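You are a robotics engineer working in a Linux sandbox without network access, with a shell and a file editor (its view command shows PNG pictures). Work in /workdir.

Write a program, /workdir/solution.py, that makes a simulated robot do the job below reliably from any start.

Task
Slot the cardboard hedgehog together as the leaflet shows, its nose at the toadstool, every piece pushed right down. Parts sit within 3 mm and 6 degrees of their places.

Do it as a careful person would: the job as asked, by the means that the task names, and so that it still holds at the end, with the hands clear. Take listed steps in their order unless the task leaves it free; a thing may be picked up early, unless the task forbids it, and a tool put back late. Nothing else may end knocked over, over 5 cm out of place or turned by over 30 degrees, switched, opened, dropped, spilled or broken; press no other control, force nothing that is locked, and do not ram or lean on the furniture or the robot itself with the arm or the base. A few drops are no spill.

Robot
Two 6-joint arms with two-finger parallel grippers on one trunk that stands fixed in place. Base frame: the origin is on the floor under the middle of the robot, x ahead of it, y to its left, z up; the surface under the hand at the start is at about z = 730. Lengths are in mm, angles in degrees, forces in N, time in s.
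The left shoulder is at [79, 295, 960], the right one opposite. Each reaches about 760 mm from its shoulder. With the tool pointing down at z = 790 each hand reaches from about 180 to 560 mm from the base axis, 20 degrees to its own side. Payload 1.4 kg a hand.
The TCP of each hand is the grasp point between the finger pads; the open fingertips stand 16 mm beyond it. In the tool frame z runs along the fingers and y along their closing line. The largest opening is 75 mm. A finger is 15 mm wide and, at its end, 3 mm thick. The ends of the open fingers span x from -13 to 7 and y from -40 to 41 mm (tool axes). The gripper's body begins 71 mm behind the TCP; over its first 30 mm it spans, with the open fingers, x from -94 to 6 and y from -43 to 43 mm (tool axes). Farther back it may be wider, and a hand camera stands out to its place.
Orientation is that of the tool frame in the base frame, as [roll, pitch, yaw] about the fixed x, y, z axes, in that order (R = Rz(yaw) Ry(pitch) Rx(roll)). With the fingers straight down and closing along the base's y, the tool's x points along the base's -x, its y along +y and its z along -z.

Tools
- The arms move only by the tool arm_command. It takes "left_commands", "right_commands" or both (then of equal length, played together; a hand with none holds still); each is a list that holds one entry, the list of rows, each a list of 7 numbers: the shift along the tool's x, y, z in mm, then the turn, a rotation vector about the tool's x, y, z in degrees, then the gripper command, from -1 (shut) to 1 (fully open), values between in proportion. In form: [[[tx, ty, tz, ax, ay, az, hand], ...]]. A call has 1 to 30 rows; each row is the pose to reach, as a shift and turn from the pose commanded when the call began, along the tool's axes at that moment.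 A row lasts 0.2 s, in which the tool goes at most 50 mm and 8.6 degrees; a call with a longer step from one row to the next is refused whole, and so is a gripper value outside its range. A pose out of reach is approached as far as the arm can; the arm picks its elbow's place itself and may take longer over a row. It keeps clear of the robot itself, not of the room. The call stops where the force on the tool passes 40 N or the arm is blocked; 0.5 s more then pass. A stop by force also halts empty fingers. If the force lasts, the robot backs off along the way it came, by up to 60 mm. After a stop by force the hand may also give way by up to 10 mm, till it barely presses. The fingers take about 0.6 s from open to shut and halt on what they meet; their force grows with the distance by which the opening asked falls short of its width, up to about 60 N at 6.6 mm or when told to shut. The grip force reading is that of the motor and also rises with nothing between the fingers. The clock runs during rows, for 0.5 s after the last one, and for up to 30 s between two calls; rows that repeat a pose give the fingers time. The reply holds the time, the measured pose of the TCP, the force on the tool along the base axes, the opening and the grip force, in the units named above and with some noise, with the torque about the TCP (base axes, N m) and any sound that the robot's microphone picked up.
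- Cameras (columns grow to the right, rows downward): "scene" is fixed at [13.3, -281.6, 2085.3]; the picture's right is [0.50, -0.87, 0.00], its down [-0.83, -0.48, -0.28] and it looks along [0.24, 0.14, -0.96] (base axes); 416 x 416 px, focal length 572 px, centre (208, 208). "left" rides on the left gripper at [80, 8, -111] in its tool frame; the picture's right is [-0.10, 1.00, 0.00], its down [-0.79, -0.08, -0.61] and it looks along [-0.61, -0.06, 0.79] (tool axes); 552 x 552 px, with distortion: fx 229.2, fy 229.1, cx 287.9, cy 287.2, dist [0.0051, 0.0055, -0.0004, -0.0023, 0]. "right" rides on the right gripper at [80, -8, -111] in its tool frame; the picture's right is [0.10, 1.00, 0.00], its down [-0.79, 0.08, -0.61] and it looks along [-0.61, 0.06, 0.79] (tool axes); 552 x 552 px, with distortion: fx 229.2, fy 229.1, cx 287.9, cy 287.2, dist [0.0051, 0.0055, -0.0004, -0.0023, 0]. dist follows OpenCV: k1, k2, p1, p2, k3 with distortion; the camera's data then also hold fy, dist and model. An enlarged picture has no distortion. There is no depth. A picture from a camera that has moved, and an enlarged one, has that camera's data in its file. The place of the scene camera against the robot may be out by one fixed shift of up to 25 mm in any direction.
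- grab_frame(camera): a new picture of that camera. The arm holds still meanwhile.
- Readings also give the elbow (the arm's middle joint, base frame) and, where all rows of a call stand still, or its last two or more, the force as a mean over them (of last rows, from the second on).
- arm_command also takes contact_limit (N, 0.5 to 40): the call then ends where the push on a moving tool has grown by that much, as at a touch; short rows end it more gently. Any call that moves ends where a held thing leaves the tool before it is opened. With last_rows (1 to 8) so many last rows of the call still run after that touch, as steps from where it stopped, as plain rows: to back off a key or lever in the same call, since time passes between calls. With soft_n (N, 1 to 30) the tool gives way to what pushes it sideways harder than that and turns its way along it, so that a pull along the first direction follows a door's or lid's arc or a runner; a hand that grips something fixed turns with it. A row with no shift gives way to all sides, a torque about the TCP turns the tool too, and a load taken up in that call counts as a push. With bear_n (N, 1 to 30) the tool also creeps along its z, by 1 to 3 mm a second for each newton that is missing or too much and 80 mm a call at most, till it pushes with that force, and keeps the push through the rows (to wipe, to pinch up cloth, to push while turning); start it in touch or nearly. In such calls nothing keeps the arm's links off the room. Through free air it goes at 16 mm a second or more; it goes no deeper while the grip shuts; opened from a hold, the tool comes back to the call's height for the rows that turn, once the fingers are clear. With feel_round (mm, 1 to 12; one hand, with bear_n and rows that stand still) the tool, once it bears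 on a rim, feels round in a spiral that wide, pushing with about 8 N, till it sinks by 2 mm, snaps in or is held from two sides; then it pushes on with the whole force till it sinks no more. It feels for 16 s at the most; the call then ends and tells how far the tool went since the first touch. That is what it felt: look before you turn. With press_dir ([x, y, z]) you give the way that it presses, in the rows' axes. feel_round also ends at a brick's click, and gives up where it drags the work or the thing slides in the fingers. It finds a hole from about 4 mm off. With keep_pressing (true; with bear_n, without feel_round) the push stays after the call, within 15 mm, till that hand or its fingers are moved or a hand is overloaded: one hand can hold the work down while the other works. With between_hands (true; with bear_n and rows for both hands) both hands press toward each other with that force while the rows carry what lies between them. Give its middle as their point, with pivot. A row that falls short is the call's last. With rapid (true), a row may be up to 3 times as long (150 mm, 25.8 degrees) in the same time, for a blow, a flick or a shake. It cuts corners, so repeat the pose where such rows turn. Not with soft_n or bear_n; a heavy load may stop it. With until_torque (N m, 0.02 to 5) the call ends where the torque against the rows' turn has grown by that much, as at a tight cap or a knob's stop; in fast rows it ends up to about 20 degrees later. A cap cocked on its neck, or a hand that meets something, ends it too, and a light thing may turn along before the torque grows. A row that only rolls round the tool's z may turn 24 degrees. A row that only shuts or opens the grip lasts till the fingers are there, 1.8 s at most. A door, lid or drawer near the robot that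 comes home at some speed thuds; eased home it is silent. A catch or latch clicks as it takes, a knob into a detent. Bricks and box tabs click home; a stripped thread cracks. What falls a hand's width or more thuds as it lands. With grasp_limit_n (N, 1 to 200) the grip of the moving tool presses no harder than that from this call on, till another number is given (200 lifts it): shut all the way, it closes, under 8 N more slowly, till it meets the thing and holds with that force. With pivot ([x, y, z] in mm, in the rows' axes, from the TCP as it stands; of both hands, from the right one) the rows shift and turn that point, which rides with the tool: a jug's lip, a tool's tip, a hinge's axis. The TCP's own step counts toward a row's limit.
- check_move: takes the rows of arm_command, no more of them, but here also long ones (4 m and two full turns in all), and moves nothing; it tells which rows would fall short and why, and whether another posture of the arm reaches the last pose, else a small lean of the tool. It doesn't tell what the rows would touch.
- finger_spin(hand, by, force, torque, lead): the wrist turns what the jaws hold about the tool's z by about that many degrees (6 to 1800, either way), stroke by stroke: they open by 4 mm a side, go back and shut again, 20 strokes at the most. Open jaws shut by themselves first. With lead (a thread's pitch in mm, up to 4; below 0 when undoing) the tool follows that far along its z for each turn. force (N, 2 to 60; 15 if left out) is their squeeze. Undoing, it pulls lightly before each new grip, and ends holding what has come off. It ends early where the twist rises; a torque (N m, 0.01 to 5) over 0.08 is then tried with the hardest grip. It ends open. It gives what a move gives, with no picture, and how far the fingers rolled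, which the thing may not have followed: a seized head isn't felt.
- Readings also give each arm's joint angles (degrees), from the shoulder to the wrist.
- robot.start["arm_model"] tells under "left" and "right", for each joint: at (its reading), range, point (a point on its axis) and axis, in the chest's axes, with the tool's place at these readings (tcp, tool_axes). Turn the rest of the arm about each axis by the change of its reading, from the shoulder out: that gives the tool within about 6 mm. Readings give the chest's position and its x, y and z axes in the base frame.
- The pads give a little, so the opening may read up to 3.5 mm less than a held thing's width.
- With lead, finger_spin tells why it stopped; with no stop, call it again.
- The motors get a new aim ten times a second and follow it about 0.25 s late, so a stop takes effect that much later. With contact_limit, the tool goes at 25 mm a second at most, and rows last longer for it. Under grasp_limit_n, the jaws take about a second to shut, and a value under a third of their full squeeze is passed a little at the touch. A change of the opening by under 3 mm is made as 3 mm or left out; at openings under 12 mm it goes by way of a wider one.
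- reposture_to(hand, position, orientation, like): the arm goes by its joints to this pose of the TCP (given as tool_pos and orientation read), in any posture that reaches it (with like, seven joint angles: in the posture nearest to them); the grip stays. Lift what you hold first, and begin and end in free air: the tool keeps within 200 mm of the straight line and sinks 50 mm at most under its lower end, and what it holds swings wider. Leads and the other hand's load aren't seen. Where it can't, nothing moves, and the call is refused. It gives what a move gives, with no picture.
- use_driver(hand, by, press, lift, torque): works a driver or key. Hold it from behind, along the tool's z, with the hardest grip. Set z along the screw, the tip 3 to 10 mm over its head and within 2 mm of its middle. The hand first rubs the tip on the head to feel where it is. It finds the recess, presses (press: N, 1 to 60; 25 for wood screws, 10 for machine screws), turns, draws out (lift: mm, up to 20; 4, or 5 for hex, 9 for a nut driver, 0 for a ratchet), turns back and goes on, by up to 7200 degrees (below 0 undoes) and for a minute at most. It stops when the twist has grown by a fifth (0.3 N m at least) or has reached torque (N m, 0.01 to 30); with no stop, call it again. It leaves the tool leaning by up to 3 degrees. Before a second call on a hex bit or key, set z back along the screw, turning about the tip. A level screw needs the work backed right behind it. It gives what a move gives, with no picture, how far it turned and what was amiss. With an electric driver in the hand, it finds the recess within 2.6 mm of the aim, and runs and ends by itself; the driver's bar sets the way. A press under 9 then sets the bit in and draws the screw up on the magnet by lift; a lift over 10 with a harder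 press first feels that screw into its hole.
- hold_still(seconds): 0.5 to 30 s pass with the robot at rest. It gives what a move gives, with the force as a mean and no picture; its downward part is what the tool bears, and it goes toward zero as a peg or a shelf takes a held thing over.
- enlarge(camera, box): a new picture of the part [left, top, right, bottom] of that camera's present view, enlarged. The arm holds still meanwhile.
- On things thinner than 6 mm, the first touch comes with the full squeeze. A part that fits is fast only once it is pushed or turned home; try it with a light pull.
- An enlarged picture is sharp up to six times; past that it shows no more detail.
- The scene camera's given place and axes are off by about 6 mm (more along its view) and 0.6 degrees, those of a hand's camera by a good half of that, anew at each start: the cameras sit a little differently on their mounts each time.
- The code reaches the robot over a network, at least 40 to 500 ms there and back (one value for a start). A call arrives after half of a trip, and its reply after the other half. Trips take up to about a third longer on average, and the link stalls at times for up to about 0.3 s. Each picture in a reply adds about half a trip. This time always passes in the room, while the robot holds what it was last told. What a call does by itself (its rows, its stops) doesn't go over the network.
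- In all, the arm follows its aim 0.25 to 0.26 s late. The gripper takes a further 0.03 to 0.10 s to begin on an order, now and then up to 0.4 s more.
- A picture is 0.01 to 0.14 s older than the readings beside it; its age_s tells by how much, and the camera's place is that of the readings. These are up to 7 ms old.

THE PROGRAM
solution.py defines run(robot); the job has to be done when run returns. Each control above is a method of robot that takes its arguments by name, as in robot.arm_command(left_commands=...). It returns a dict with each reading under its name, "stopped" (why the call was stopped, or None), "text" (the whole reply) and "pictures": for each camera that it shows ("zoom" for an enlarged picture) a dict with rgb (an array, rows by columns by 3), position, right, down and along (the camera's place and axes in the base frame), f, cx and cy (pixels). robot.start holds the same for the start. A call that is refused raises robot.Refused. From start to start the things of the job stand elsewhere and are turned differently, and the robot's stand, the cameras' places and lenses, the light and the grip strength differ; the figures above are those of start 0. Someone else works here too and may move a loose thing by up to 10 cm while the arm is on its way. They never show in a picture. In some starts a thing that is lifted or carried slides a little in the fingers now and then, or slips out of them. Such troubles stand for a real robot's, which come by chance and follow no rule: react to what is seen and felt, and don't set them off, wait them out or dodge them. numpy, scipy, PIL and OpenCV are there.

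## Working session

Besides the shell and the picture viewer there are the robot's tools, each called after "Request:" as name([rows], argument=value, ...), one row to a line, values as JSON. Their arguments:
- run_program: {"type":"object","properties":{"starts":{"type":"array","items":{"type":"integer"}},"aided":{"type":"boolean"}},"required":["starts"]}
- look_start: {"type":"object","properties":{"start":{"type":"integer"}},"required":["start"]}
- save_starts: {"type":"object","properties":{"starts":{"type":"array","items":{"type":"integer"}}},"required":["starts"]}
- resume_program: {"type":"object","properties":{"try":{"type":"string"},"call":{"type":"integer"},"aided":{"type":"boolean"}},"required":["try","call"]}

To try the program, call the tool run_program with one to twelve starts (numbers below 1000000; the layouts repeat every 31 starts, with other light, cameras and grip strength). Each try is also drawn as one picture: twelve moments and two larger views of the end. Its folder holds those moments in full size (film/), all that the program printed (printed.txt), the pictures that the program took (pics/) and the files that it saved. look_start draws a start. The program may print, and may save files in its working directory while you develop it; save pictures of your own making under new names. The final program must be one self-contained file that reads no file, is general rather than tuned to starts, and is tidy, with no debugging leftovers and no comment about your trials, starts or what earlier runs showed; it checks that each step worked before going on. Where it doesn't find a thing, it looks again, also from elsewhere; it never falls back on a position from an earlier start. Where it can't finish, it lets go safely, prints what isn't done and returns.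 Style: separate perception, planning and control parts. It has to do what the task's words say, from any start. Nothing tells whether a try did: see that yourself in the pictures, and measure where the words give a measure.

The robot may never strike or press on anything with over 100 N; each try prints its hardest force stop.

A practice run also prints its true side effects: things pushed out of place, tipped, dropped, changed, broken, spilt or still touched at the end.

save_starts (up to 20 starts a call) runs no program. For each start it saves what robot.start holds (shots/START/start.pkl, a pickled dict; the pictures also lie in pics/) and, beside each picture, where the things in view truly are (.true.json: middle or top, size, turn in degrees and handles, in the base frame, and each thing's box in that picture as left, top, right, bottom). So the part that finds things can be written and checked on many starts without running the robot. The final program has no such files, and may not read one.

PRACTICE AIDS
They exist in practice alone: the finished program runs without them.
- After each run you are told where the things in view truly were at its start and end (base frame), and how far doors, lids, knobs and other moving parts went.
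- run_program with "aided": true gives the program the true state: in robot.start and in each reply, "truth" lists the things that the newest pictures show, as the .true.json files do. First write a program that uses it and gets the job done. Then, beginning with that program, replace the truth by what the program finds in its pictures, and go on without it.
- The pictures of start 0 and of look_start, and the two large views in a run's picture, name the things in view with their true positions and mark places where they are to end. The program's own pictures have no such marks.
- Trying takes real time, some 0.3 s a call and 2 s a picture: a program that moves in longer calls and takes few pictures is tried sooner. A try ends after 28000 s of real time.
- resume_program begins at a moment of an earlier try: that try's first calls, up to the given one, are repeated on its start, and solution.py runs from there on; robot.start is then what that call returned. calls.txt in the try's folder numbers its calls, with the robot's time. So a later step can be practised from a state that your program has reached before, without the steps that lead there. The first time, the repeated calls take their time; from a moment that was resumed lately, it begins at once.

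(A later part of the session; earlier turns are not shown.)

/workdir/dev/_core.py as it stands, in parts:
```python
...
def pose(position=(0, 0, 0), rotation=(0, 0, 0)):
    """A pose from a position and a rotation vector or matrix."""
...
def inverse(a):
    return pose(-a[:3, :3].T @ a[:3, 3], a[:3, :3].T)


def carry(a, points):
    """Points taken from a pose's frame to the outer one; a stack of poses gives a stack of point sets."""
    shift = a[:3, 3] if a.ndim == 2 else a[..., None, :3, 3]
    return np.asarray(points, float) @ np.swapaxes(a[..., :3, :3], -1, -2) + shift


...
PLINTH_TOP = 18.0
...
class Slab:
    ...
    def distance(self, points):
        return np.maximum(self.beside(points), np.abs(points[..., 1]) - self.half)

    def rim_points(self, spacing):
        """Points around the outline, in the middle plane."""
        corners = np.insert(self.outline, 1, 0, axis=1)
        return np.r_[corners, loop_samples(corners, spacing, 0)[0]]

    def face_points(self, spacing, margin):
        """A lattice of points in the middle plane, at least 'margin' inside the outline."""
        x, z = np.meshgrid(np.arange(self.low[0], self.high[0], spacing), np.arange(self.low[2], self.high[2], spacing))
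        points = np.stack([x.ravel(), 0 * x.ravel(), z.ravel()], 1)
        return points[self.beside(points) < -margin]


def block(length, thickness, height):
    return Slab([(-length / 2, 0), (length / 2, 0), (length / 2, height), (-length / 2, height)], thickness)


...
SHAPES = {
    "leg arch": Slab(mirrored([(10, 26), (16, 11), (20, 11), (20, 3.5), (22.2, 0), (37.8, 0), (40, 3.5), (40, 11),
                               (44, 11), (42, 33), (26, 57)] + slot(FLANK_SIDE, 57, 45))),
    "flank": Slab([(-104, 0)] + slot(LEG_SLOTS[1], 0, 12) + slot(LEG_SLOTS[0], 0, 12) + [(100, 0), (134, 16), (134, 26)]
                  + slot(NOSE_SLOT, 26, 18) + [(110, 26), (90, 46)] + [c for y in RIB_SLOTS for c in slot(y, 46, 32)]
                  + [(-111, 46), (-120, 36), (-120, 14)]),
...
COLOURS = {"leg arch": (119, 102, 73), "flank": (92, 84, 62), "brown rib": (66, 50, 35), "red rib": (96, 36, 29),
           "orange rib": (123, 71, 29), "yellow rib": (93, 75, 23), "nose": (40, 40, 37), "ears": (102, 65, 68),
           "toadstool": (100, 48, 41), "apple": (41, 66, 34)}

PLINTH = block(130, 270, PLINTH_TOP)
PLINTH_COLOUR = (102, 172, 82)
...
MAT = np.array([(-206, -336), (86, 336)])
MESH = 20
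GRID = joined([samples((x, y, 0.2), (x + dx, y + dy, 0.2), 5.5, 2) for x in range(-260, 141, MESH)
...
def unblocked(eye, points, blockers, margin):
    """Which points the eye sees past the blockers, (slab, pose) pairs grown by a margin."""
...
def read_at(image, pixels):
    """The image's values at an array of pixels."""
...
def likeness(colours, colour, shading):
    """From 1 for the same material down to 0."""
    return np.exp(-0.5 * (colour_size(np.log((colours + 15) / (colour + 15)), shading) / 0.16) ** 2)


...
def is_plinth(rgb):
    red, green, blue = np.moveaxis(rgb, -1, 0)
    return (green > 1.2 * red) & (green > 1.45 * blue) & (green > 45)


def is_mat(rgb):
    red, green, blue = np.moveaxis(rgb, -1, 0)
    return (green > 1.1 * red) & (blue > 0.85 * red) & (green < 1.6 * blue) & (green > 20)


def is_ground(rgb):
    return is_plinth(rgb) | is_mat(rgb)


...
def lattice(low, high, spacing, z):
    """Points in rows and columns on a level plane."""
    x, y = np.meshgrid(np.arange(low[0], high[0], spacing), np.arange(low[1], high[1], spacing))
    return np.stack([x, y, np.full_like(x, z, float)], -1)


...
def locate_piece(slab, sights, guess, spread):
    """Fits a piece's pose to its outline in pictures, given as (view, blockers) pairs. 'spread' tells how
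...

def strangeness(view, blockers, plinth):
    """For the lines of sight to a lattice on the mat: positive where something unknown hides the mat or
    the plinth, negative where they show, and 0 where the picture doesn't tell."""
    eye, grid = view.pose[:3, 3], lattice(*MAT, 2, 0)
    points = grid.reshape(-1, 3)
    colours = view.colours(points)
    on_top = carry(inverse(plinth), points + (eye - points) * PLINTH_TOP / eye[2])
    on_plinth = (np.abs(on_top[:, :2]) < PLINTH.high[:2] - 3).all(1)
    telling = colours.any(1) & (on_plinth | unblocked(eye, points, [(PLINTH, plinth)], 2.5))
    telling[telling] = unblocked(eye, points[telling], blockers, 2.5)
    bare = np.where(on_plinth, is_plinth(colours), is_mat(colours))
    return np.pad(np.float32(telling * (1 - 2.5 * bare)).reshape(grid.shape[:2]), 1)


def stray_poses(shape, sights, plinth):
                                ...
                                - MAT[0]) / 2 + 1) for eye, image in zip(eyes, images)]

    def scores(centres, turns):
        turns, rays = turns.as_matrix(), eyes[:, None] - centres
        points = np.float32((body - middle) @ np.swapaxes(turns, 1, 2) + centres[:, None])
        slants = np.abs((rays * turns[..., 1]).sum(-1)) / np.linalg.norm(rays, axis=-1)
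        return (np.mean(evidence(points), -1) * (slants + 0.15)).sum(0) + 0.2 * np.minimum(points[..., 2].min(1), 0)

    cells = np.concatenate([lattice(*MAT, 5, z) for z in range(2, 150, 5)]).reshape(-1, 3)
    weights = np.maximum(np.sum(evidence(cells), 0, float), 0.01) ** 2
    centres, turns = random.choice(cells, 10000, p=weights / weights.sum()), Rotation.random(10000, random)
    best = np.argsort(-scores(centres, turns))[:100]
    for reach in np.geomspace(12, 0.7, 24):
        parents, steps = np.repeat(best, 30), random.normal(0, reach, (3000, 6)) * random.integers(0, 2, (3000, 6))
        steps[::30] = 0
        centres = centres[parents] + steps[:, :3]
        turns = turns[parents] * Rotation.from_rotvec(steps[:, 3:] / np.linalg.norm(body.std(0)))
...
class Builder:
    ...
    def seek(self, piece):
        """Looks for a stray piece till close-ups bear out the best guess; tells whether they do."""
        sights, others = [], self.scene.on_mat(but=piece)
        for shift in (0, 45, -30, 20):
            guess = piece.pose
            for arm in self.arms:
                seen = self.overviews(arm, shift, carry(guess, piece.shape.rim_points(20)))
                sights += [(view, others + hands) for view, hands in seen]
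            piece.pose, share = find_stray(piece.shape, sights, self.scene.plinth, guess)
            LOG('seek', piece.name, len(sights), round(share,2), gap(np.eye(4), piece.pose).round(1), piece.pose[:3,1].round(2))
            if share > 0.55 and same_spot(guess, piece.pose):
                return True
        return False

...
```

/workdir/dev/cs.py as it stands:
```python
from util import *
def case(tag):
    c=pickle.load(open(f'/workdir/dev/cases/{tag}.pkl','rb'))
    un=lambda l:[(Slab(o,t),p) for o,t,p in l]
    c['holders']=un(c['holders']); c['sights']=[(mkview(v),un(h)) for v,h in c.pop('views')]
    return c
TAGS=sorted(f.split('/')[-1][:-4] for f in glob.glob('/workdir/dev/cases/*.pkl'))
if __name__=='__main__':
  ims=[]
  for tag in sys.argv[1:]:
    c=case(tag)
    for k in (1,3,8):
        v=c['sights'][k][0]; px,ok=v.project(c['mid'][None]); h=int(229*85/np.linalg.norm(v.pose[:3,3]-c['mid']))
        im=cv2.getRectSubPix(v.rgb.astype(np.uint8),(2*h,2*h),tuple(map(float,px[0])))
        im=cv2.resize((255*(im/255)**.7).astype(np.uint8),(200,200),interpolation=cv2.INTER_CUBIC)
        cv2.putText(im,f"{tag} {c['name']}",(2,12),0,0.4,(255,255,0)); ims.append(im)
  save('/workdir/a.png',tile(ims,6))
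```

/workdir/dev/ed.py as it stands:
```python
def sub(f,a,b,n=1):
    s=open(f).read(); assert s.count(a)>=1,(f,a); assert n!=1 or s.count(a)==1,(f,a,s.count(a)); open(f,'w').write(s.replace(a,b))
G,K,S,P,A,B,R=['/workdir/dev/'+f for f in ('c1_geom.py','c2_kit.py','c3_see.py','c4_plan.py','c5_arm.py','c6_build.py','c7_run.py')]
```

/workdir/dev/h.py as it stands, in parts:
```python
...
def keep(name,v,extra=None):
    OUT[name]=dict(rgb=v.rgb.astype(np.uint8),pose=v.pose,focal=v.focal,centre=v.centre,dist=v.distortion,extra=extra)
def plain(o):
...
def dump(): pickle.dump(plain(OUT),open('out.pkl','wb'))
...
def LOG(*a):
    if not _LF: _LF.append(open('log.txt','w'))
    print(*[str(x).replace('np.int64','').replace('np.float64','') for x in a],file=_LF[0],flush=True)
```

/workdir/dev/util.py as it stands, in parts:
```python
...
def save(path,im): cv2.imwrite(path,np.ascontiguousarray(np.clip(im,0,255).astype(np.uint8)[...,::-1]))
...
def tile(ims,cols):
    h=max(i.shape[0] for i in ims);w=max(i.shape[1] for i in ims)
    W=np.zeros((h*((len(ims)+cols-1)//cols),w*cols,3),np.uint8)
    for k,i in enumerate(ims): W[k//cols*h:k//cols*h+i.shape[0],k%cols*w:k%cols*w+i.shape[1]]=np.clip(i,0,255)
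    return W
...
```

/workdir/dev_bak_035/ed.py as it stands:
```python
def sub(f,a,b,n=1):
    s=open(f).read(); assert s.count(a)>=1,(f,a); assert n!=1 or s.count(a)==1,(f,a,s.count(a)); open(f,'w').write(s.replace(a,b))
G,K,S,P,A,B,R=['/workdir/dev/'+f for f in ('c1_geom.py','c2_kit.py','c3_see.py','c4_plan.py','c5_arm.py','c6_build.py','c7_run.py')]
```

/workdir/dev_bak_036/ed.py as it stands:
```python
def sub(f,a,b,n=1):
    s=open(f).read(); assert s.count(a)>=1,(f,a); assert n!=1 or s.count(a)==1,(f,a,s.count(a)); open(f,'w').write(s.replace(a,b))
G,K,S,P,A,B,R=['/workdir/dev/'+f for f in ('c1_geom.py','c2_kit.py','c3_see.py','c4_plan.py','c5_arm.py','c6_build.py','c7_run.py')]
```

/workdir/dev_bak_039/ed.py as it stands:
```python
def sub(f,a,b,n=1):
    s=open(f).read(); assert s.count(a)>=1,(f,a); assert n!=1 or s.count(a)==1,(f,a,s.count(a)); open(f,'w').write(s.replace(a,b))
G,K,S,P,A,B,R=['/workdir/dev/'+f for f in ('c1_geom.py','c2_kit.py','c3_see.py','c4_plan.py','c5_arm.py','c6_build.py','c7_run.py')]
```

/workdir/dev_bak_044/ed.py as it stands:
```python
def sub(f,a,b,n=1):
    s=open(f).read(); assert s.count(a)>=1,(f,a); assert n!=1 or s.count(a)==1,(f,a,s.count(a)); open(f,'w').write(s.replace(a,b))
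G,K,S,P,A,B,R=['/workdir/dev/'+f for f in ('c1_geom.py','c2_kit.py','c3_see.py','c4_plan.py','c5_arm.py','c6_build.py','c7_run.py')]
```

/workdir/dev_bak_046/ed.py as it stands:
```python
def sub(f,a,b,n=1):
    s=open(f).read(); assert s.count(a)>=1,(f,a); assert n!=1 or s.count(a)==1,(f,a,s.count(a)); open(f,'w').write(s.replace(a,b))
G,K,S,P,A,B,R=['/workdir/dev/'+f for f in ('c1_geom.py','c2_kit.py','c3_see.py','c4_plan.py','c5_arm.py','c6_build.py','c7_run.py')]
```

View /workdir/a.png

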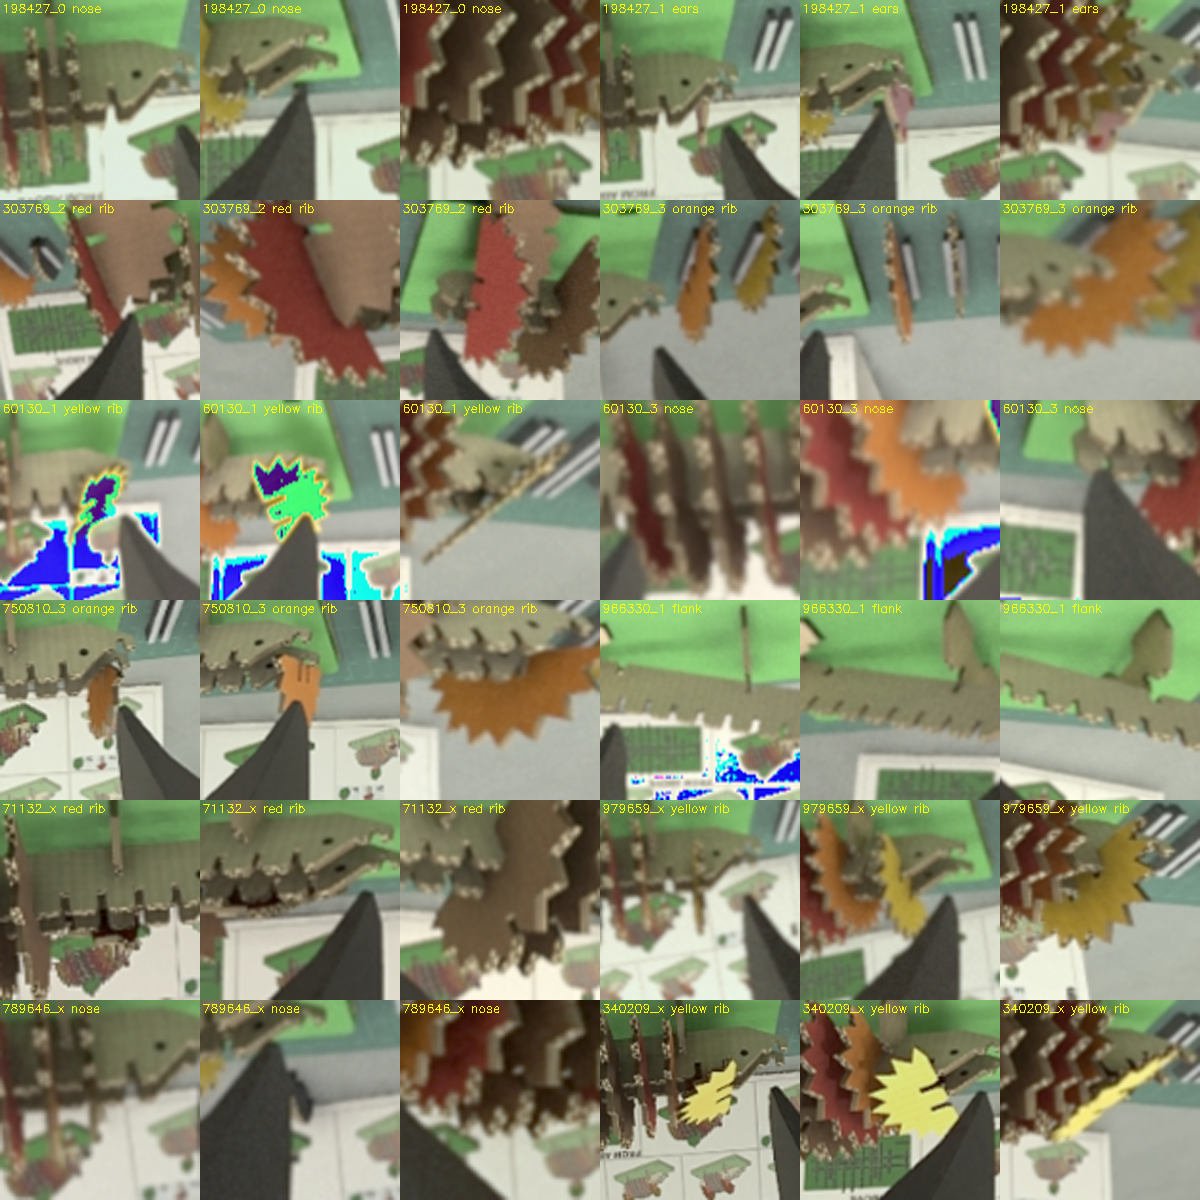

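```bash
cd /workdir/dev; sed -i 's/rgb=v.rgb.astype(np.uint8)/rgb=np.clip(v.rgb,0,255).astype(np.uint8)/' h.py; cat > e51.py <<'EOF'
from ed import *
s=open(S).read()
a=s.index('def strangeness'); 
s=s[:a]+'''def strangeness(name, view, blockers, plinth):
    """For the lines of sight to a lattice on the mat and around it: positive where a stray piece may show,
    negative where it plainly doesn't, and 0 where the picture doesn't tell."""
    eye, grid = view.pose[:3, 3], lattice(*SEARCHED, 2.5, 0)
    points = grid.reshape(-1, 3)
    colours = view.colours(points)
    on_top = carry(inverse(plinth), points + (eye - points) * PLINTH_TOP / eye[2])
    on_plinth = (np.abs(on_top[:, :2]) < PLINTH.high[:2] - 3).all(1)
    on_mat = ((points[:, :2] > MAT[0]) & (points[:, :2] < MAT[1])).all(1) & unblocked(eye, points, [(PLINTH, plinth)], 2.5)
    bare = np.where(on_plinth, is_plinth(colours), is_mat(colours))
    alike = likeness(colours, 1.4 * np.array(COLOURS[name]), 0.15)
    free = unblocked(eye, points, blockers, 2.5)
    rival = ~unblocked(eye, points, [part for part in blockers if part[0] is SHAPES[name]], 2.5)
    evidence = np.where(free, np.where(on_plinth | on_mat, 1 - 2.5 * bare, 2 * alike - 0.7), alike * ~rival)
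    return np.pad(np.float32(evidence * colours.any(1)).reshape(grid.shape[:2]), 1)


def stray_poses(name, sights, plinth):
    """Rough poses in which a piece covers much of what is strange in the pictures, the best first.
    They come from a hundred random searches in ever finer steps."""
    shape, eyes = SHAPES[name], np.float32([view.pose[:3, 3] for view, _ in sights])
    images = [strangeness(name, view, blockers, plinth) for view, blockers in sights]
    body = shape.face_points(np.sqrt(len(shape.face_points(1, 0)) / 70), 0.5)
    middle, random = body.mean(0), np.random.default_rng(0)

    def evidence(points):
        return [read_at(image, (eye[:2] + (points[..., :2] - eye[:2]) * eye[2] / (eye[2] - points[..., 2:])
                                - SEARCHED[0]) / 2.5 + 1) for eye, image in zip(eyes, images)]

    def scores(centres, turns):
        turns, rays = turns.as_matrix(), eyes[:, None] - centres
        points = np.float32((body - middle) @ np.swapaxes(turns, 1, 2) + centres[:, None])
        slants = np.abs((rays * turns[..., 1]).sum(-1)) / np.linalg.norm(rays, axis=-1)
        sunk = np.minimum(points[..., 2] + 20 * (points[..., 0] > MAT[1, 0]), 0).min(1)
        return (np.mean(evidence(points), -1) * (slants + 0.15)).sum(0) + 0.2 * sunk

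    cells = np.concatenate([lattice(MAT[0], MAT[1] + (60, 0), 5, z) for z in range(2, 150, 5)]).reshape(-1, 3)
    weights = np.maximum(np.sum(evidence(cells), 0, float), 0.01) ** 2
    centres, turns = random.choice(cells, 10000, p=weights / weights.sum()), Rotation.random(10000, random)
    best = np.argsort(-scores(centres, turns))[:100]
    for reach in np.geomspace(12, 0.7, 24):
        parents, steps = np.repeat(best, 30), random.normal(0, reach, (3000, 6)) * random.integers(0, 2, (3000, 6))
        steps[::30] = 0
        centres = centres[parents] + steps[:, :3]
        turns = turns[parents] * Rotation.from_rotvec(steps[:, 3:] / np.linalg.norm(body.std(0)))
        score = scores(centres, turns)
        best = score.reshape(100, 30).argmax(1) + 30 * np.arange(100)
    return [pose(centres[k], turns[k].as_matrix()) @ pose(-middle) for k in best[np.argsort(-score[best])]]


def find_stray(name, sights, plinth, last_seen):
    """Finds a piece that may lie anywhere and anyhow. Gives its pose, and the share of its outline in the
    pictures that show it best."""
    shape, guesses = SHAPES[name], [last_seen]
    for place in stray_poses(name, sights, plinth):
        if all(np.abs(shape.distance(carry(inverse(other) @ place, shape.rim_points(10)))).mean() > 2.5 for other in guesses):
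            guesses.append(place)
    sights = [(view, blockers + [(PLINTH, plinth)]) for view, blockers in sights]
    fits = [locate_piece(shape, sights, guess, [2, 2, 2, 3, 3, 3]) for guess in guesses[:10]]
    fits = [(place, np.sort(shares)[-max(len(shares) // 4, 1):].mean()) for place, shares in fits]
    LOG('strays', [round(f[1],2) for f in fits])
    LOG.guesses = guesses
    return max(fits, key=lambda fit: fit[1])
'''
open(S,'w').write(s)
sub(K,'''MESH = 20''','''SEARCHED = np.array([(-240, -400), (300, 400)])
MESH = 20''')
sub(B,'find_stray(piece.shape,','find_stray(piece.name,')
EOF
PYTHONPATH=. python3 e51.py; cat > ev.py <<'EOF'
from cs import *
import time, multiprocessing as mp; cv2.setNumThreads(0)
def one(tag):
    c=case(tag); t=time.time(); sh=SHAPES[c['name']]; mid=(sh.low+sh.high)/2
    known=c['holders']+[(SHAPES[n],p) for n,p in c['pieces']]
    p,share=find_stray(c['name'],[(v,known+h) for v,h in c['sights']],c['plinth'],c['home'])
    e=np.linalg.norm(carry(p,mid)-c['mid']); g=[round(np.linalg.norm(carry(q,mid)-c['mid'])) for q in _core.LOG.guesses[:10]]
    return tag,c['name'],round(e),round(share,2),g,round(time.time()-t),p
import _core
if __name__=='__main__':
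    tags=sys.argv[1:] or TAGS
    with mp.Pool(2) as P: R=P.map(one,tags,1)
    for r in R:
        if r[2]>4 or r[3]<0.5 or len(tags)<15: print(*r[:6])
    print('ok',sum(r[2]<=7 and r[3]>0.4 for r in R),'of',len(R),'time',np.mean([r[5] for r in R]))
    pickle.dump({r[0]:r[6] for r in R},open('ev.pkl','wb'))
EOF
export OMP_NUM_THREADS=1 OPENBLAS_NUM_THREADS=1; time python3 ev.py
```

```text
198427_0 nose 259 0.31 [262, 237, 234, 242, 240, 231, 241, 237, 240, 237] 8
198427_1 ears 151 0.36 [152, 159, 158, 154, 159, 152, 142, 144, 161, 150] 11
198427_3 apple 292 0.33 [172, 291, 291, 289, 288, 295, 292, 282, 287, 283] 10
232512_0 flank 20 0.42 [24, 18, 7, 7, 10, 11, 14, 15, 42, 282] 17
232512_1 flank 309 0.2 [20, 337, 334, 350, 328, 326, 338, 320, 325, 311] 16
340209_x yellow rib 17 0.25 [179, 17, 11, 16, 20, 11, 14, 19, 14, 19] 11
475515_1 nose 304 0.3 [305, 337, 332, 329, 332, 324, 319, 328, 317, 317] 8
475515_3 toadstool 307 0.28 [17, 316, 318, 322, 308] 8
60130_1 yellow rib 340 0.46 [122, 335, 335, 334, 334, 336, 338, 80, 77, 89] 12
60130_3 nose 151 0.33 [152, 196, 190, 194, 195, 190, 189, 187, 208, 188] 8
67461_3 orange rib 12 0.57 [64, 5, 10, 8, 11, 7, 4, 20, 4, 24] 11
71132_x red rib 111 0.35 [202, 117, 113, 115, 117, 107, 111, 125, 116, 119] 12
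750810_0 brown rib 71 0.33 [274, 53, 59, 62, 49, 87, 42, 72, 95, 102] 11
789646_x nose 204 0.52 [205, 164, 166, 164, 310, 283, 167, 159, 315, 164] 9
966330_2 flank 161 0.81 [34, 159, 160, 163, 157, 164, 156, 165, 164, 161] 16
ok 21 of 36 time 11.0
real	3m23.586s
user	6m31.069s
sys	0m1.471s
```

```bash
cd /workdir/dev; cat > evv.py <<'EOF'
from cs import *
ims=[]
for a in sys.argv[1:]:
    tag,ks=a.split(':'); c=case(tag); known=c['holders']+[(SHAPES[n],p) for n,p in c['pieces']]
    for k in map(int,ks):
        v,h=c['sights'][k]; e=strangeness(c['name'],v,known+h,c['plinth'])
        col=255*(v.colours(lattice(*SEARCHED,2.5,0))/255).clip(0,1)**.7
        im=np.stack([128+100*e,128+0*e-40*np.abs(e),128-80*e],-1)
        eye=v.pose[:3,3]; q=(eye[:2]+(c['mid'][:2]-eye[:2])*eye[2]/(eye[2]-c['mid'][2])-SEARCHED[0])/2.5+1
        im=np.ascontiguousarray(im.clip(0,255).astype(np.uint8)); cv2.circle(im,tuple(map(int,q)),4,(255,255,0),1); cv2.putText(im,f"{tag} {c['name']}",(2,12),0,0.4,(255,255,0))
        ims+=[col,im]
save('/workdir/a.png',tile(ims,6))
EOF
python3 evv.py 198427_3:068 232512_1:026 340209_x:138
```

```text
(no output)
```

View /workdir/a.png

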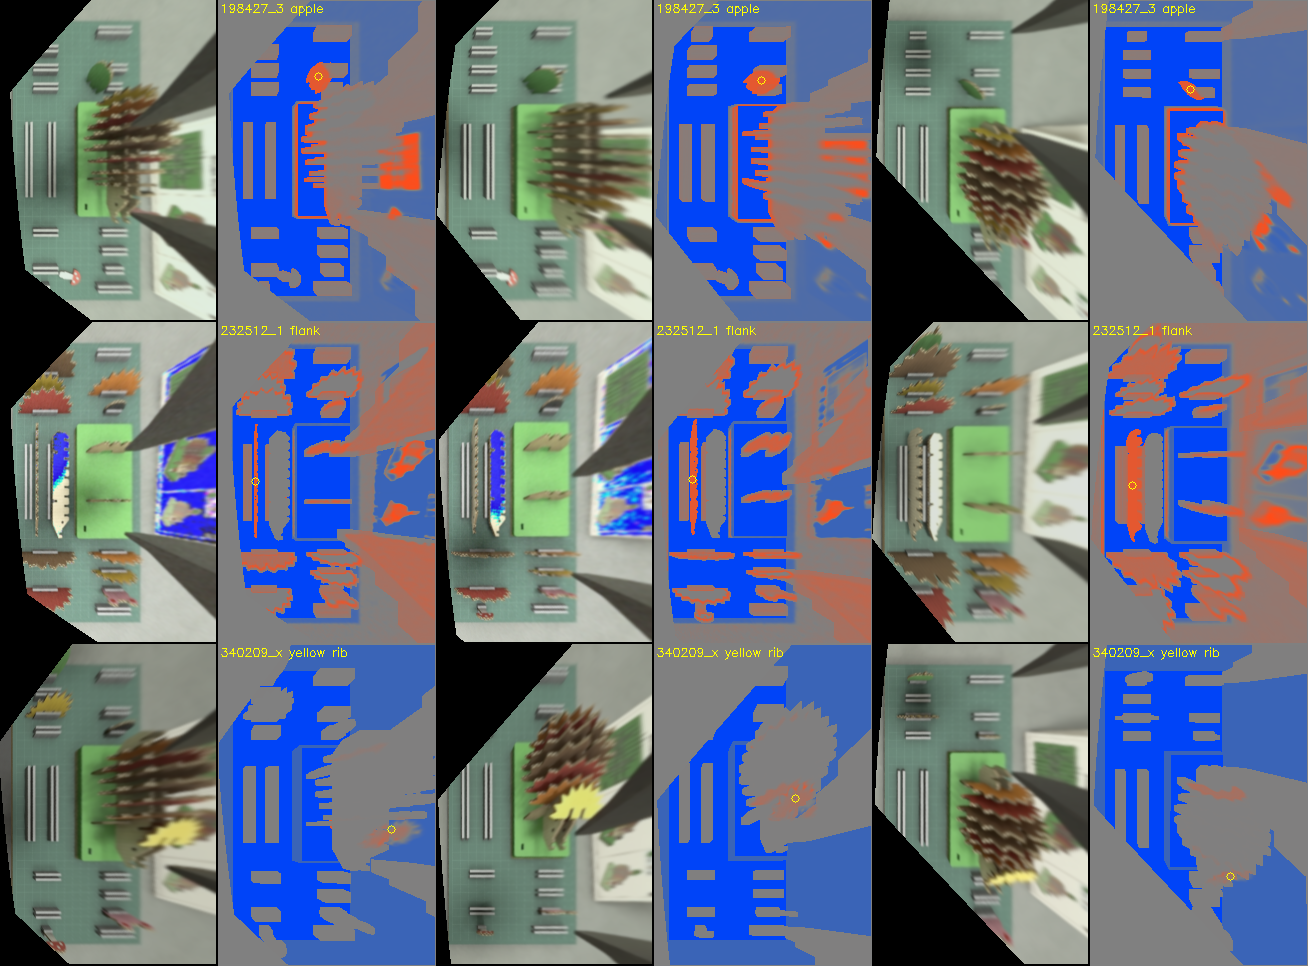

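```bash
cd /workdir/dev; cat > e52.py <<'EOF'
from ed import *
s=open(S).read()
a=s.index('def strangeness'); b=s.index('def stray_poses')
s=s[:a]+'''def tinge(colours):
    """Colours without their brightness."""
    return colours / (np.sum(colours, -1, keepdims=True) + 20)


def strangeness(name, view, things, hands, plinth):
    """For the lines of sight to a lattice on the mat and around it: positive where a stray piece may show,
    negative where the mat, the plinth or the grey table does, and 0 where the picture doesn't tell.
    In front of a known thing a stray only tells by its colour."""
    eye, grid = view.pose[:3, 3], lattice(*SEARCHED, 2.5, 0)
    points = grid.reshape(-1, 3)
    colours = view.colours(points)
    on_plinth = ~unblocked(eye, points, [(PLINTH, plinth)], 1)
    on_mat = ((points[:, :2] > MAT[0]) & (points[:, :2] < MAT[1])).all(1)
    bare = np.where(on_plinth, is_ground(colours), is_mat(colours))
    bare |= ~on_mat & (np.ptp(colours, axis=1) < 0.15 * colours.max(1))
    palette = tinge(np.array([COLOURS[name], (100, 100, 100), PLINTH_COLOUR, (60, 95, 85), *COLOURS.values()]))
    alike = np.linalg.norm(tinge(colours)[:, None] - palette, axis=-1).argmin(1) == 0
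    rivals = [thing for thing in things if thing[0] is SHAPES[name]] + hands + [STAND]
    evidence = np.where(unblocked(eye, points, things, 2.5), 1 - 2.5 * bare, alike * (np.ptp(palette[0]) > 0.3 or name in ("ears", "apple")) - 1.5 * bare * on_mat)
    evidence *= colours.any(1) & unblocked(eye, points, rivals, 2.5)
    return np.pad(np.float32(evidence).reshape(grid.shape[:2]), 1)


'''+s[b:]
open(S,'w').write(s)
sub(S,'def stray_poses(name, sights, plinth):','def stray_poses(name, sights, things, plinth):')
sub(S,'strangeness(name, view, blockers, plinth) for view, blockers in sights','strangeness(name, view, things, hands, plinth) for view, hands in sights')
sub(S,'def find_stray(name, sights, plinth, last_seen):','def find_stray(name, sights, things, plinth, last_seen):')
sub(S,'stray_poses(name, sights, plinth):\n        if','stray_poses(name, sights, things, plinth):\n        if')
sub(S,'[(view, blockers + [(PLINTH, plinth)]) for view, blockers in sights]','[(view, things + hands + [(PLINTH, plinth)]) for view, hands in sights]')
sub(K,'''MESH = 20''','''STAND = (block(340, 24, 300), pose((140, 0, -25), (0, 25, 0)) @ pose(rotation=(0, 0, 90)))
MESH = 20''')
EOF
PYTHONPATH=. python3 e52.py; sed -i "s/find_stray(c\['name'\],\[(v,known+h) for v,h in c\['sights'\]\],/find_stray(c['name'],c['sights'],known,/" ev.py; sed -i "s/v,known+h,c/v,known,h,c/" evv.py; python3 evv.py 198427_1:138 232512_1:026 340209_x:138
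```

```text
(no output)
```

View /workdir/a.png

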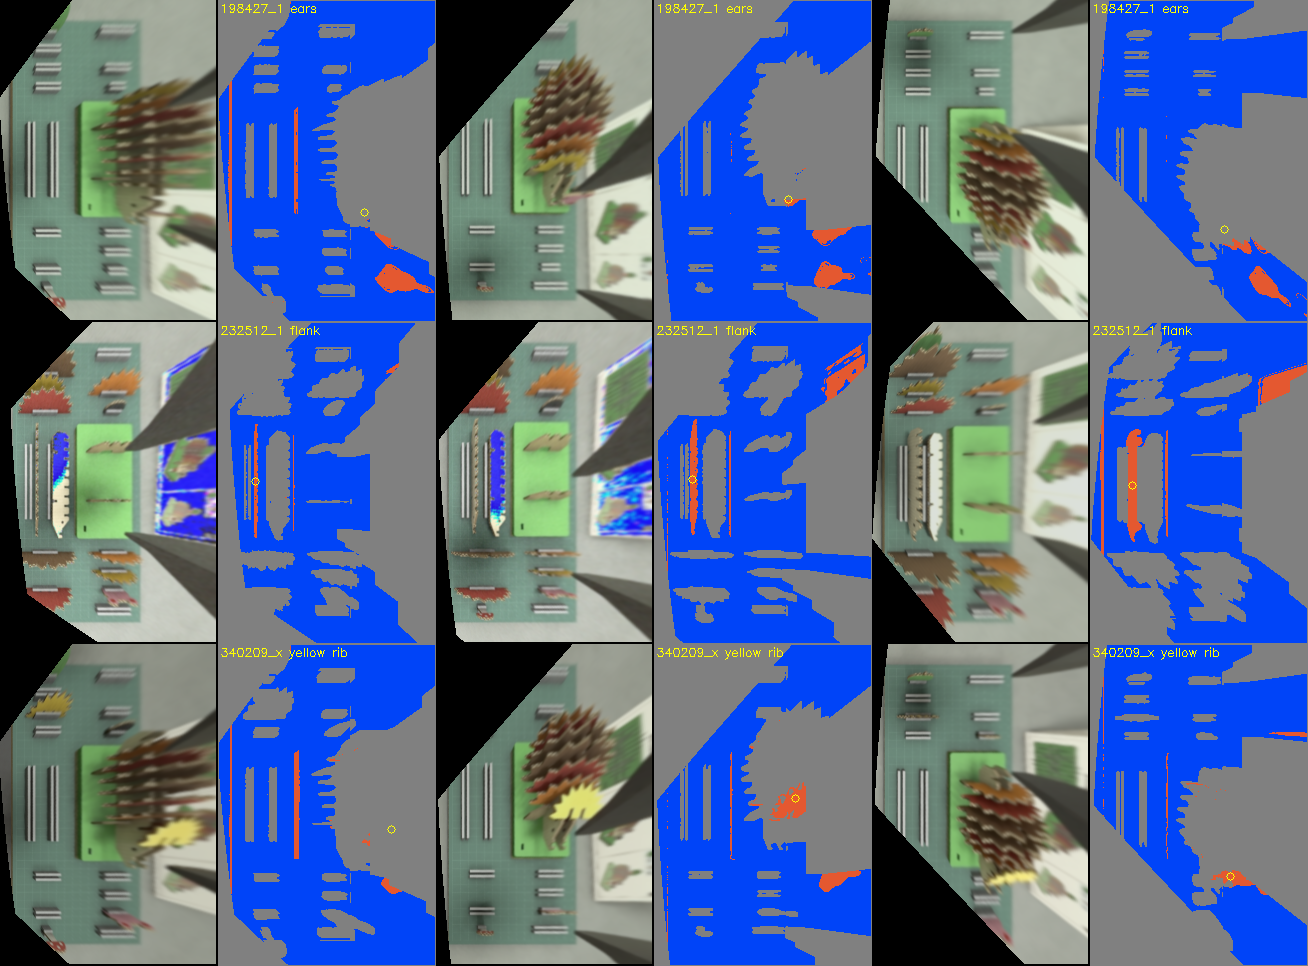

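```bash
cd /workdir/dev; cat > e53.py <<'EOF'
from ed import *
s=open(S).read()
a=s.index('def strangeness'); b=s.index('def stray_poses')
s=s[:a]+'''def strangeness(name, view, things, hands, plinth):
    """For the lines of sight to a lattice on the mat and around it: positive where a stray piece may show,
    negative where the mat, the plinth or the grey room does, and 0 where the picture doesn't tell.
    Unless it hides the mat or the plinth, a stray tells only by a vivid colour."""
    eye, grid = view.pose[:3, 3], lattice(*SEARCHED, 2.5, 0)
    points = grid.reshape(-1, 3)
    colours = view.colours(points)
    on_top = carry(inverse(plinth), points + (eye - points) * PLINTH_TOP / eye[2])
    on_plinth = (np.abs(on_top[:, :2]) < PLINTH.high[:2] - 3).all(1)
    on_mat = ((points[:, :2] > MAT[0]) & (points[:, :2] < MAT[1])).all(1)
    expected = (on_plinth | on_mat & unblocked(eye, points, [(PLINTH, plinth)], 2.5)) & unblocked(eye, points, things, 2.5)
    pale = colours.min(1) > np.maximum(0.85 * colours.max(1), 110)
    bare = np.where(on_plinth, is_plinth(colours), np.where(on_mat, is_mat(colours), pale))
    palette = tinge(np.array([COLOURS[name], *COLOURS.values(), *BACKDROP_COLOURS]))
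    alike = (np.linalg.norm(tinge(colours)[:, None] - palette, axis=-1).argmin(1) == 0) & (name not in DRAB)
    rivals = [thing for thing in things if thing[0] is SHAPES[name]]
    evidence = np.where(bare, -1.5, expected | alike) * (colours.any(1) & unblocked(eye, points, rivals + hands, 2.5))
    return np.pad(np.float32(evidence).reshape(grid.shape[:2]), 1)


'''+s[b:]
open(S,'w').write(s)
sub(K,'''STAND = (block(340, 24, 300), pose((140, 0, -25), (0, 25, 0)) @ pose(rotation=(0, 0, 90)))
''','')
sub(K,'''MAT = ''','''BACKDROP_COLOURS = [PLINTH_COLOUR, (60, 95, 85), (100, 100, 100)]
MAT = ''')
sub(K,'''"apple": (41, 66, 34)}
''','''"apple": (41, 66, 34)}
DRAB = ("leg arch", "flank", "brown rib", "nose")
''')
sub(S,'''        sunk = np.minimum(points[..., 2] + 20 * (points[..., 0] > MAT[1, 0]), 0).min(1)
        return (np.mean(evidence(points), -1) * (slants + 0.15)).sum(0) + 0.2 * sunk
''','''        outside = np.maximum(np.maximum(-points[..., 2], points[..., 0] - MAT[1, 0] - 30), 0).max(1)
        return (np.mean(evidence(points), -1) * (slants + 0.15)).sum(0) - 0.2 * outside
''')
sub(S,'lattice(MAT[0], MAT[1] + (60, 0), 5, z)','lattice(*MAT, 5, z)')
EOF
PYTHONPATH=. python3 e53.py; export OMP_NUM_THREADS=1 OPENBLAS_NUM_THREADS=1; time python3 ev.py
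```

```text
198427_0 nose 259 0.31 [262, 138, 129, 127, 165, 98, 79, 171, 163, 99] 10
340209_x yellow rib 10 0.99 [179, 9, 16, 11, 24, 19, 20, 17, 16, 24] 12
475515_3 toadstool 329 0.39 [17, 327, 324, 326, 321, 325, 327, 321, 326, 325] 11
60130_1 yellow rib 37 0.2 [122, 52, 39, 30, 35, 33, 31, 24, 29, 42] 12
60130_3 nose 151 0.33 [152, 226, 203, 232, 140, 143, 142, 63, 172, 126] 10
71132_x red rib 96 0.46 [202, 88, 92, 98, 116, 68, 102, 28, 93, 80] 11
789646_x nose 204 0.52 [205, 267, 262, 269, 261, 248, 259, 268, 255, 271] 10
979659_x yellow rib 8 0.51 [156, 4, 5, 10, 10, 11, 18, 12, 15, 14] 11
ok 28 of 36 time 11.944444444444445
real	3m37.048s
user	6m51.100s
sys	0m4.785s
```

```bash
cd /workdir; tac runs/049_start116872/log.txt | sed '/^CK s1/q' | tac | sed -e 's/array//g' -e 's/  */ /g' | cut -c1-170 | head -36; grep -A14 "^CK s1" runs/049_start582283/log.txt | sed -e 's/array//g' -e 's/  */ /g' | cut -c1-170; cat > dev/pics.py <<'EOF'
import glob,cv2,numpy as np,sys
ims=[]
for a in sys.argv[1:]:
    d,cs=a.split(':'); d='/workdir/runs/'+d
    calls=[l.split() for l in open(d+'/calls.txt') if l[0].isdigit()]
    pc=[int(c[0]) for c in calls if c[3] in('grab_frame','enlarge')]
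    fs=sorted([f for f in glob.glob(d+'/pics/*.png') if '/000_' not in f],key=lambda f:int(f.split('/')[-1].split('_')[0]))
    m=dict(zip(pc[-len(fs):],fs)); c0,n=map(int,cs.split('+'))
    for c in [c for c in m if c>c0][:n]:
        im=cv2.resize(cv2.imread(m[c]),(300,300)); cv2.putText(im,str(c)+' '+m[c].split('_')[-1][:-4],(5,18),0,.6,(0,255,255),2); ims.append(im)
while len(ims)%4: ims.append(ims[0]*0)
cv2.imwrite('/workdir/a.png',np.vstack([np.hstack(ims[k:k+4]) for k in range(0,len(ims),4)]))
EOF
grep "^CK s1" runs/049_start116872/log.txt runs/049_start582283/log.txt
```

```text
CK s1 call 305
===== red rib left 16.3 (([-28., 0., 35.]), ([ 0.77, 0. , -0.64]))
 J r 22 [ 1. 12.4 82.9 61.8 54.1 -48.4] [ 0.3 0.1 -0.1 -0.3 0. -0. ] [-1. -1. -1.]
post right [ -68. -121. 287.] [ 0.34 0.59 -0.73] [ 1. 12. 83. 62. 54. -48.]
right look [-1.3 1.1 -0.2 -0.3 -0.4 -0.2] doubt 5.7 1.1 109 39 1.0 0.88 [9.6 0.3 0.1]
 J l 18 [ 38.7 -7.7 155.7 -10.6 117. 34.8] [ 4.2 -0.6 3.2 -4.6 1.9 2.3] [2. 0. 0.]
 J l 3 [ 38.7 -7.7 155.8 -10.7 116.9 34.7] [ 4.2 -0.6 3.2 -4.5 2. 2.4] [ 1. -0. -1.]
left look [ 0.5 0.8 -0.7 0.1 -0. -0.1] doubt 5.5 1.1 104 348 0.91 0.77 [9.7 0.4 0.1]
measure red rib [ 0.7 0. -0.2 4.8 -0.1 -0.1] [0.86] [([0.1, -0.5, -3.4], [0.28]), ([-1.1, -0.2, -1.4], [0.27])]
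 J l 7 [ 36.2 11.4 149.2 -22.4 118.2 30. ] [ 3.6 0.5 2.4 -5. 1.2 1.4] [-0. 1. 0.]
 J l 3 [ 36.2 11.4 149.2 -22.4 118.2 30. ] [ 3.6 0.5 2.4 -5. 1.2 1.4] [0. 1. 1.]
left look [ 0.3 -0.3 0.4 -0. 0. 0. ] doubt 3.9 0.4 93 247 0.87 0.73 [9.7 0.6 0.1]
 J l 6 [ 35.2 15. 148.4 -26. 117.6 29. ] [ 3.5 0.7 2.4 -4.6 1.2 1.7] [0. 1. 1.]
 J l 3 [ 35.2 14.9 148.4 -25.8 117.5 29.1] [ 3.5 0.7 2.4 -4.8 1.2 1.7] [ 0. -0. 1.]
 J l 8 [ 35.2 14.9 148.6 -26.2 117.5 29.1] [ 3.4 0.7 2.2 -4.4 1.2 1.7] [ 1. -0. 1.]
 J l 5 [ 35.3 15. 148.6 -26.2 117.6 29.2] [ 3.4 0.6 2.2 -4.4 1.1 1.6] [-0. 0. 0.]
 J l 12 [ 40.1 -3.8 150.6 -4.3 121.6 34.6] [ 4.2 -0.9 3. -3.4 2. 2.6] [ 1. -0. 0.]
 J l 3 [ 40.1 -3.8 150.6 -4.3 121.6 34.6] [ 4.2 -0.9 3. -3.4 2. 2.6] [ 1. -0. 0.]
MISHAP the fingers missed the red rib
 J l 17 [-23.5 3.6 100. 62.7 93.7 2. ] [-0.9 -3.4 5.8 -3.5 -3. -1.3] [ 0. -0. -0.]
 J l 3 [-23.5 3.6 100. 62.7 93.7 2. ] [-0.9 -3.4 5.8 -3.5 -3. -1.3] [ 0. 0. -1.]
 J r 22 [-24.8 -0. 104.9 59.9 90.1 0.2] [-0.3 -0.2 0.2 -0.2 0.2 0. ] [0. 0. 0.]
 J l 3 [-23.7 3.1 100.1 62.7 93.2 1.7] [-0.9 -3.6 6.1 -3.8 -2.9 -1.3] [2. 1. 0.]
 J l 3 [-23.8 3.2 100. 62.8 93.2 1.7] [-0.9 -3.7 6.2 -3.9 -2.9 -1.3] [ 2. -0. 1.]
 J l 26 [45.1 50.6 28.2 86.4 99.5 33.7] [ 2.8 -8.6 15. -8.4 0.7 1.3] [ 0. 3. -1.]
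STOPPED None [ 2.8 -8.6 15. -8.4 0.7 1.3]
 J l 26 [-24.4 -0.5 106. 59. 90.4 0.4] [-0.5 -0.2 0.2 -0.3 -0.3 -0.3] [1. 1. 1.]
CK s1 call 325
===== red rib None -inf None
handover ('right', (18.8), 28, (22.5), (15.0), (25.0), (27.0), ([ 62., 16., 135., -7., 128., -95.]), ([ 36., 33., 78., 40., 56., -19.]))
 J r 17 [ 29.1 41. 81.3 66.8 106.8 22.2] [ 0.3 0.6 -0.3 -0.2 0.2 0. ] [0. 0. 0.]
right look [ 1.1 -0. -1.2 -0.1 -0.2 -0.1] doubt 6.1 2.1 67 696 1.0 0.92 [10.1 0.2 -0. ]
measure red rib [-0.1 0.8 -0.6 -0.2 0.1 0.2] [0.74] []
 J r 7 [ 27. 43.2 89.9 54.7 107. 19.7] [-0.1 1.3 -0.1 -0.6 0. -0.5] [-0. -0. 3.]
 J r 3 [ 27. 43.2 89.9 54.7 107. 19.7] [-0.1 1.3 -0.1 -0.6 0. -0.5] [ 0. -1. 2.]
right look [ 0.1 -0.5 0.5 -0. -0. -0.1] doubt 3.5 0.9 26 503 1.0 0.94 [10.1 0.2 -0. ]
 J r 6 [ 26.3 43.5 91. 52.8 107.5 19. ] [ 0.2 2.3 0. -1.4 -0.6 -0.4] [-2. -2. 6.]
 J r 3 [ 26.3 43.6 91. 52.8 107.5 19. ] [ 0.2 2.2 0.1 -1.4 -0.6 -0.4] [-2. -2. 5.]
 J r 8 [ 26.4 45.2 91. 51.9 108.1 18.2] [ 0.1 0.6 0. -0.5 -1.2 0.4] [-1. -1. 2.]
 J r 5 [ 26.3 45.2 91.2 51.8 107.7 18.8] [ 0.1 0.6 -0.2 -0.4 -0.7 -0.2] [ 0. -0. 1.]
 J r 11 [ 29.2 41.8 82. 66.1 107.4 21.9] [ 0.3 -0.4 -0.3 -0.4 -0.7 -0. ] [ 2. -1. -1.]
MISHAP the fingers missed the red rib
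runs/049_start116872/log.txt:CK s1 call 305
runs/049_start582283/log.txt:CK s1 call 325
```

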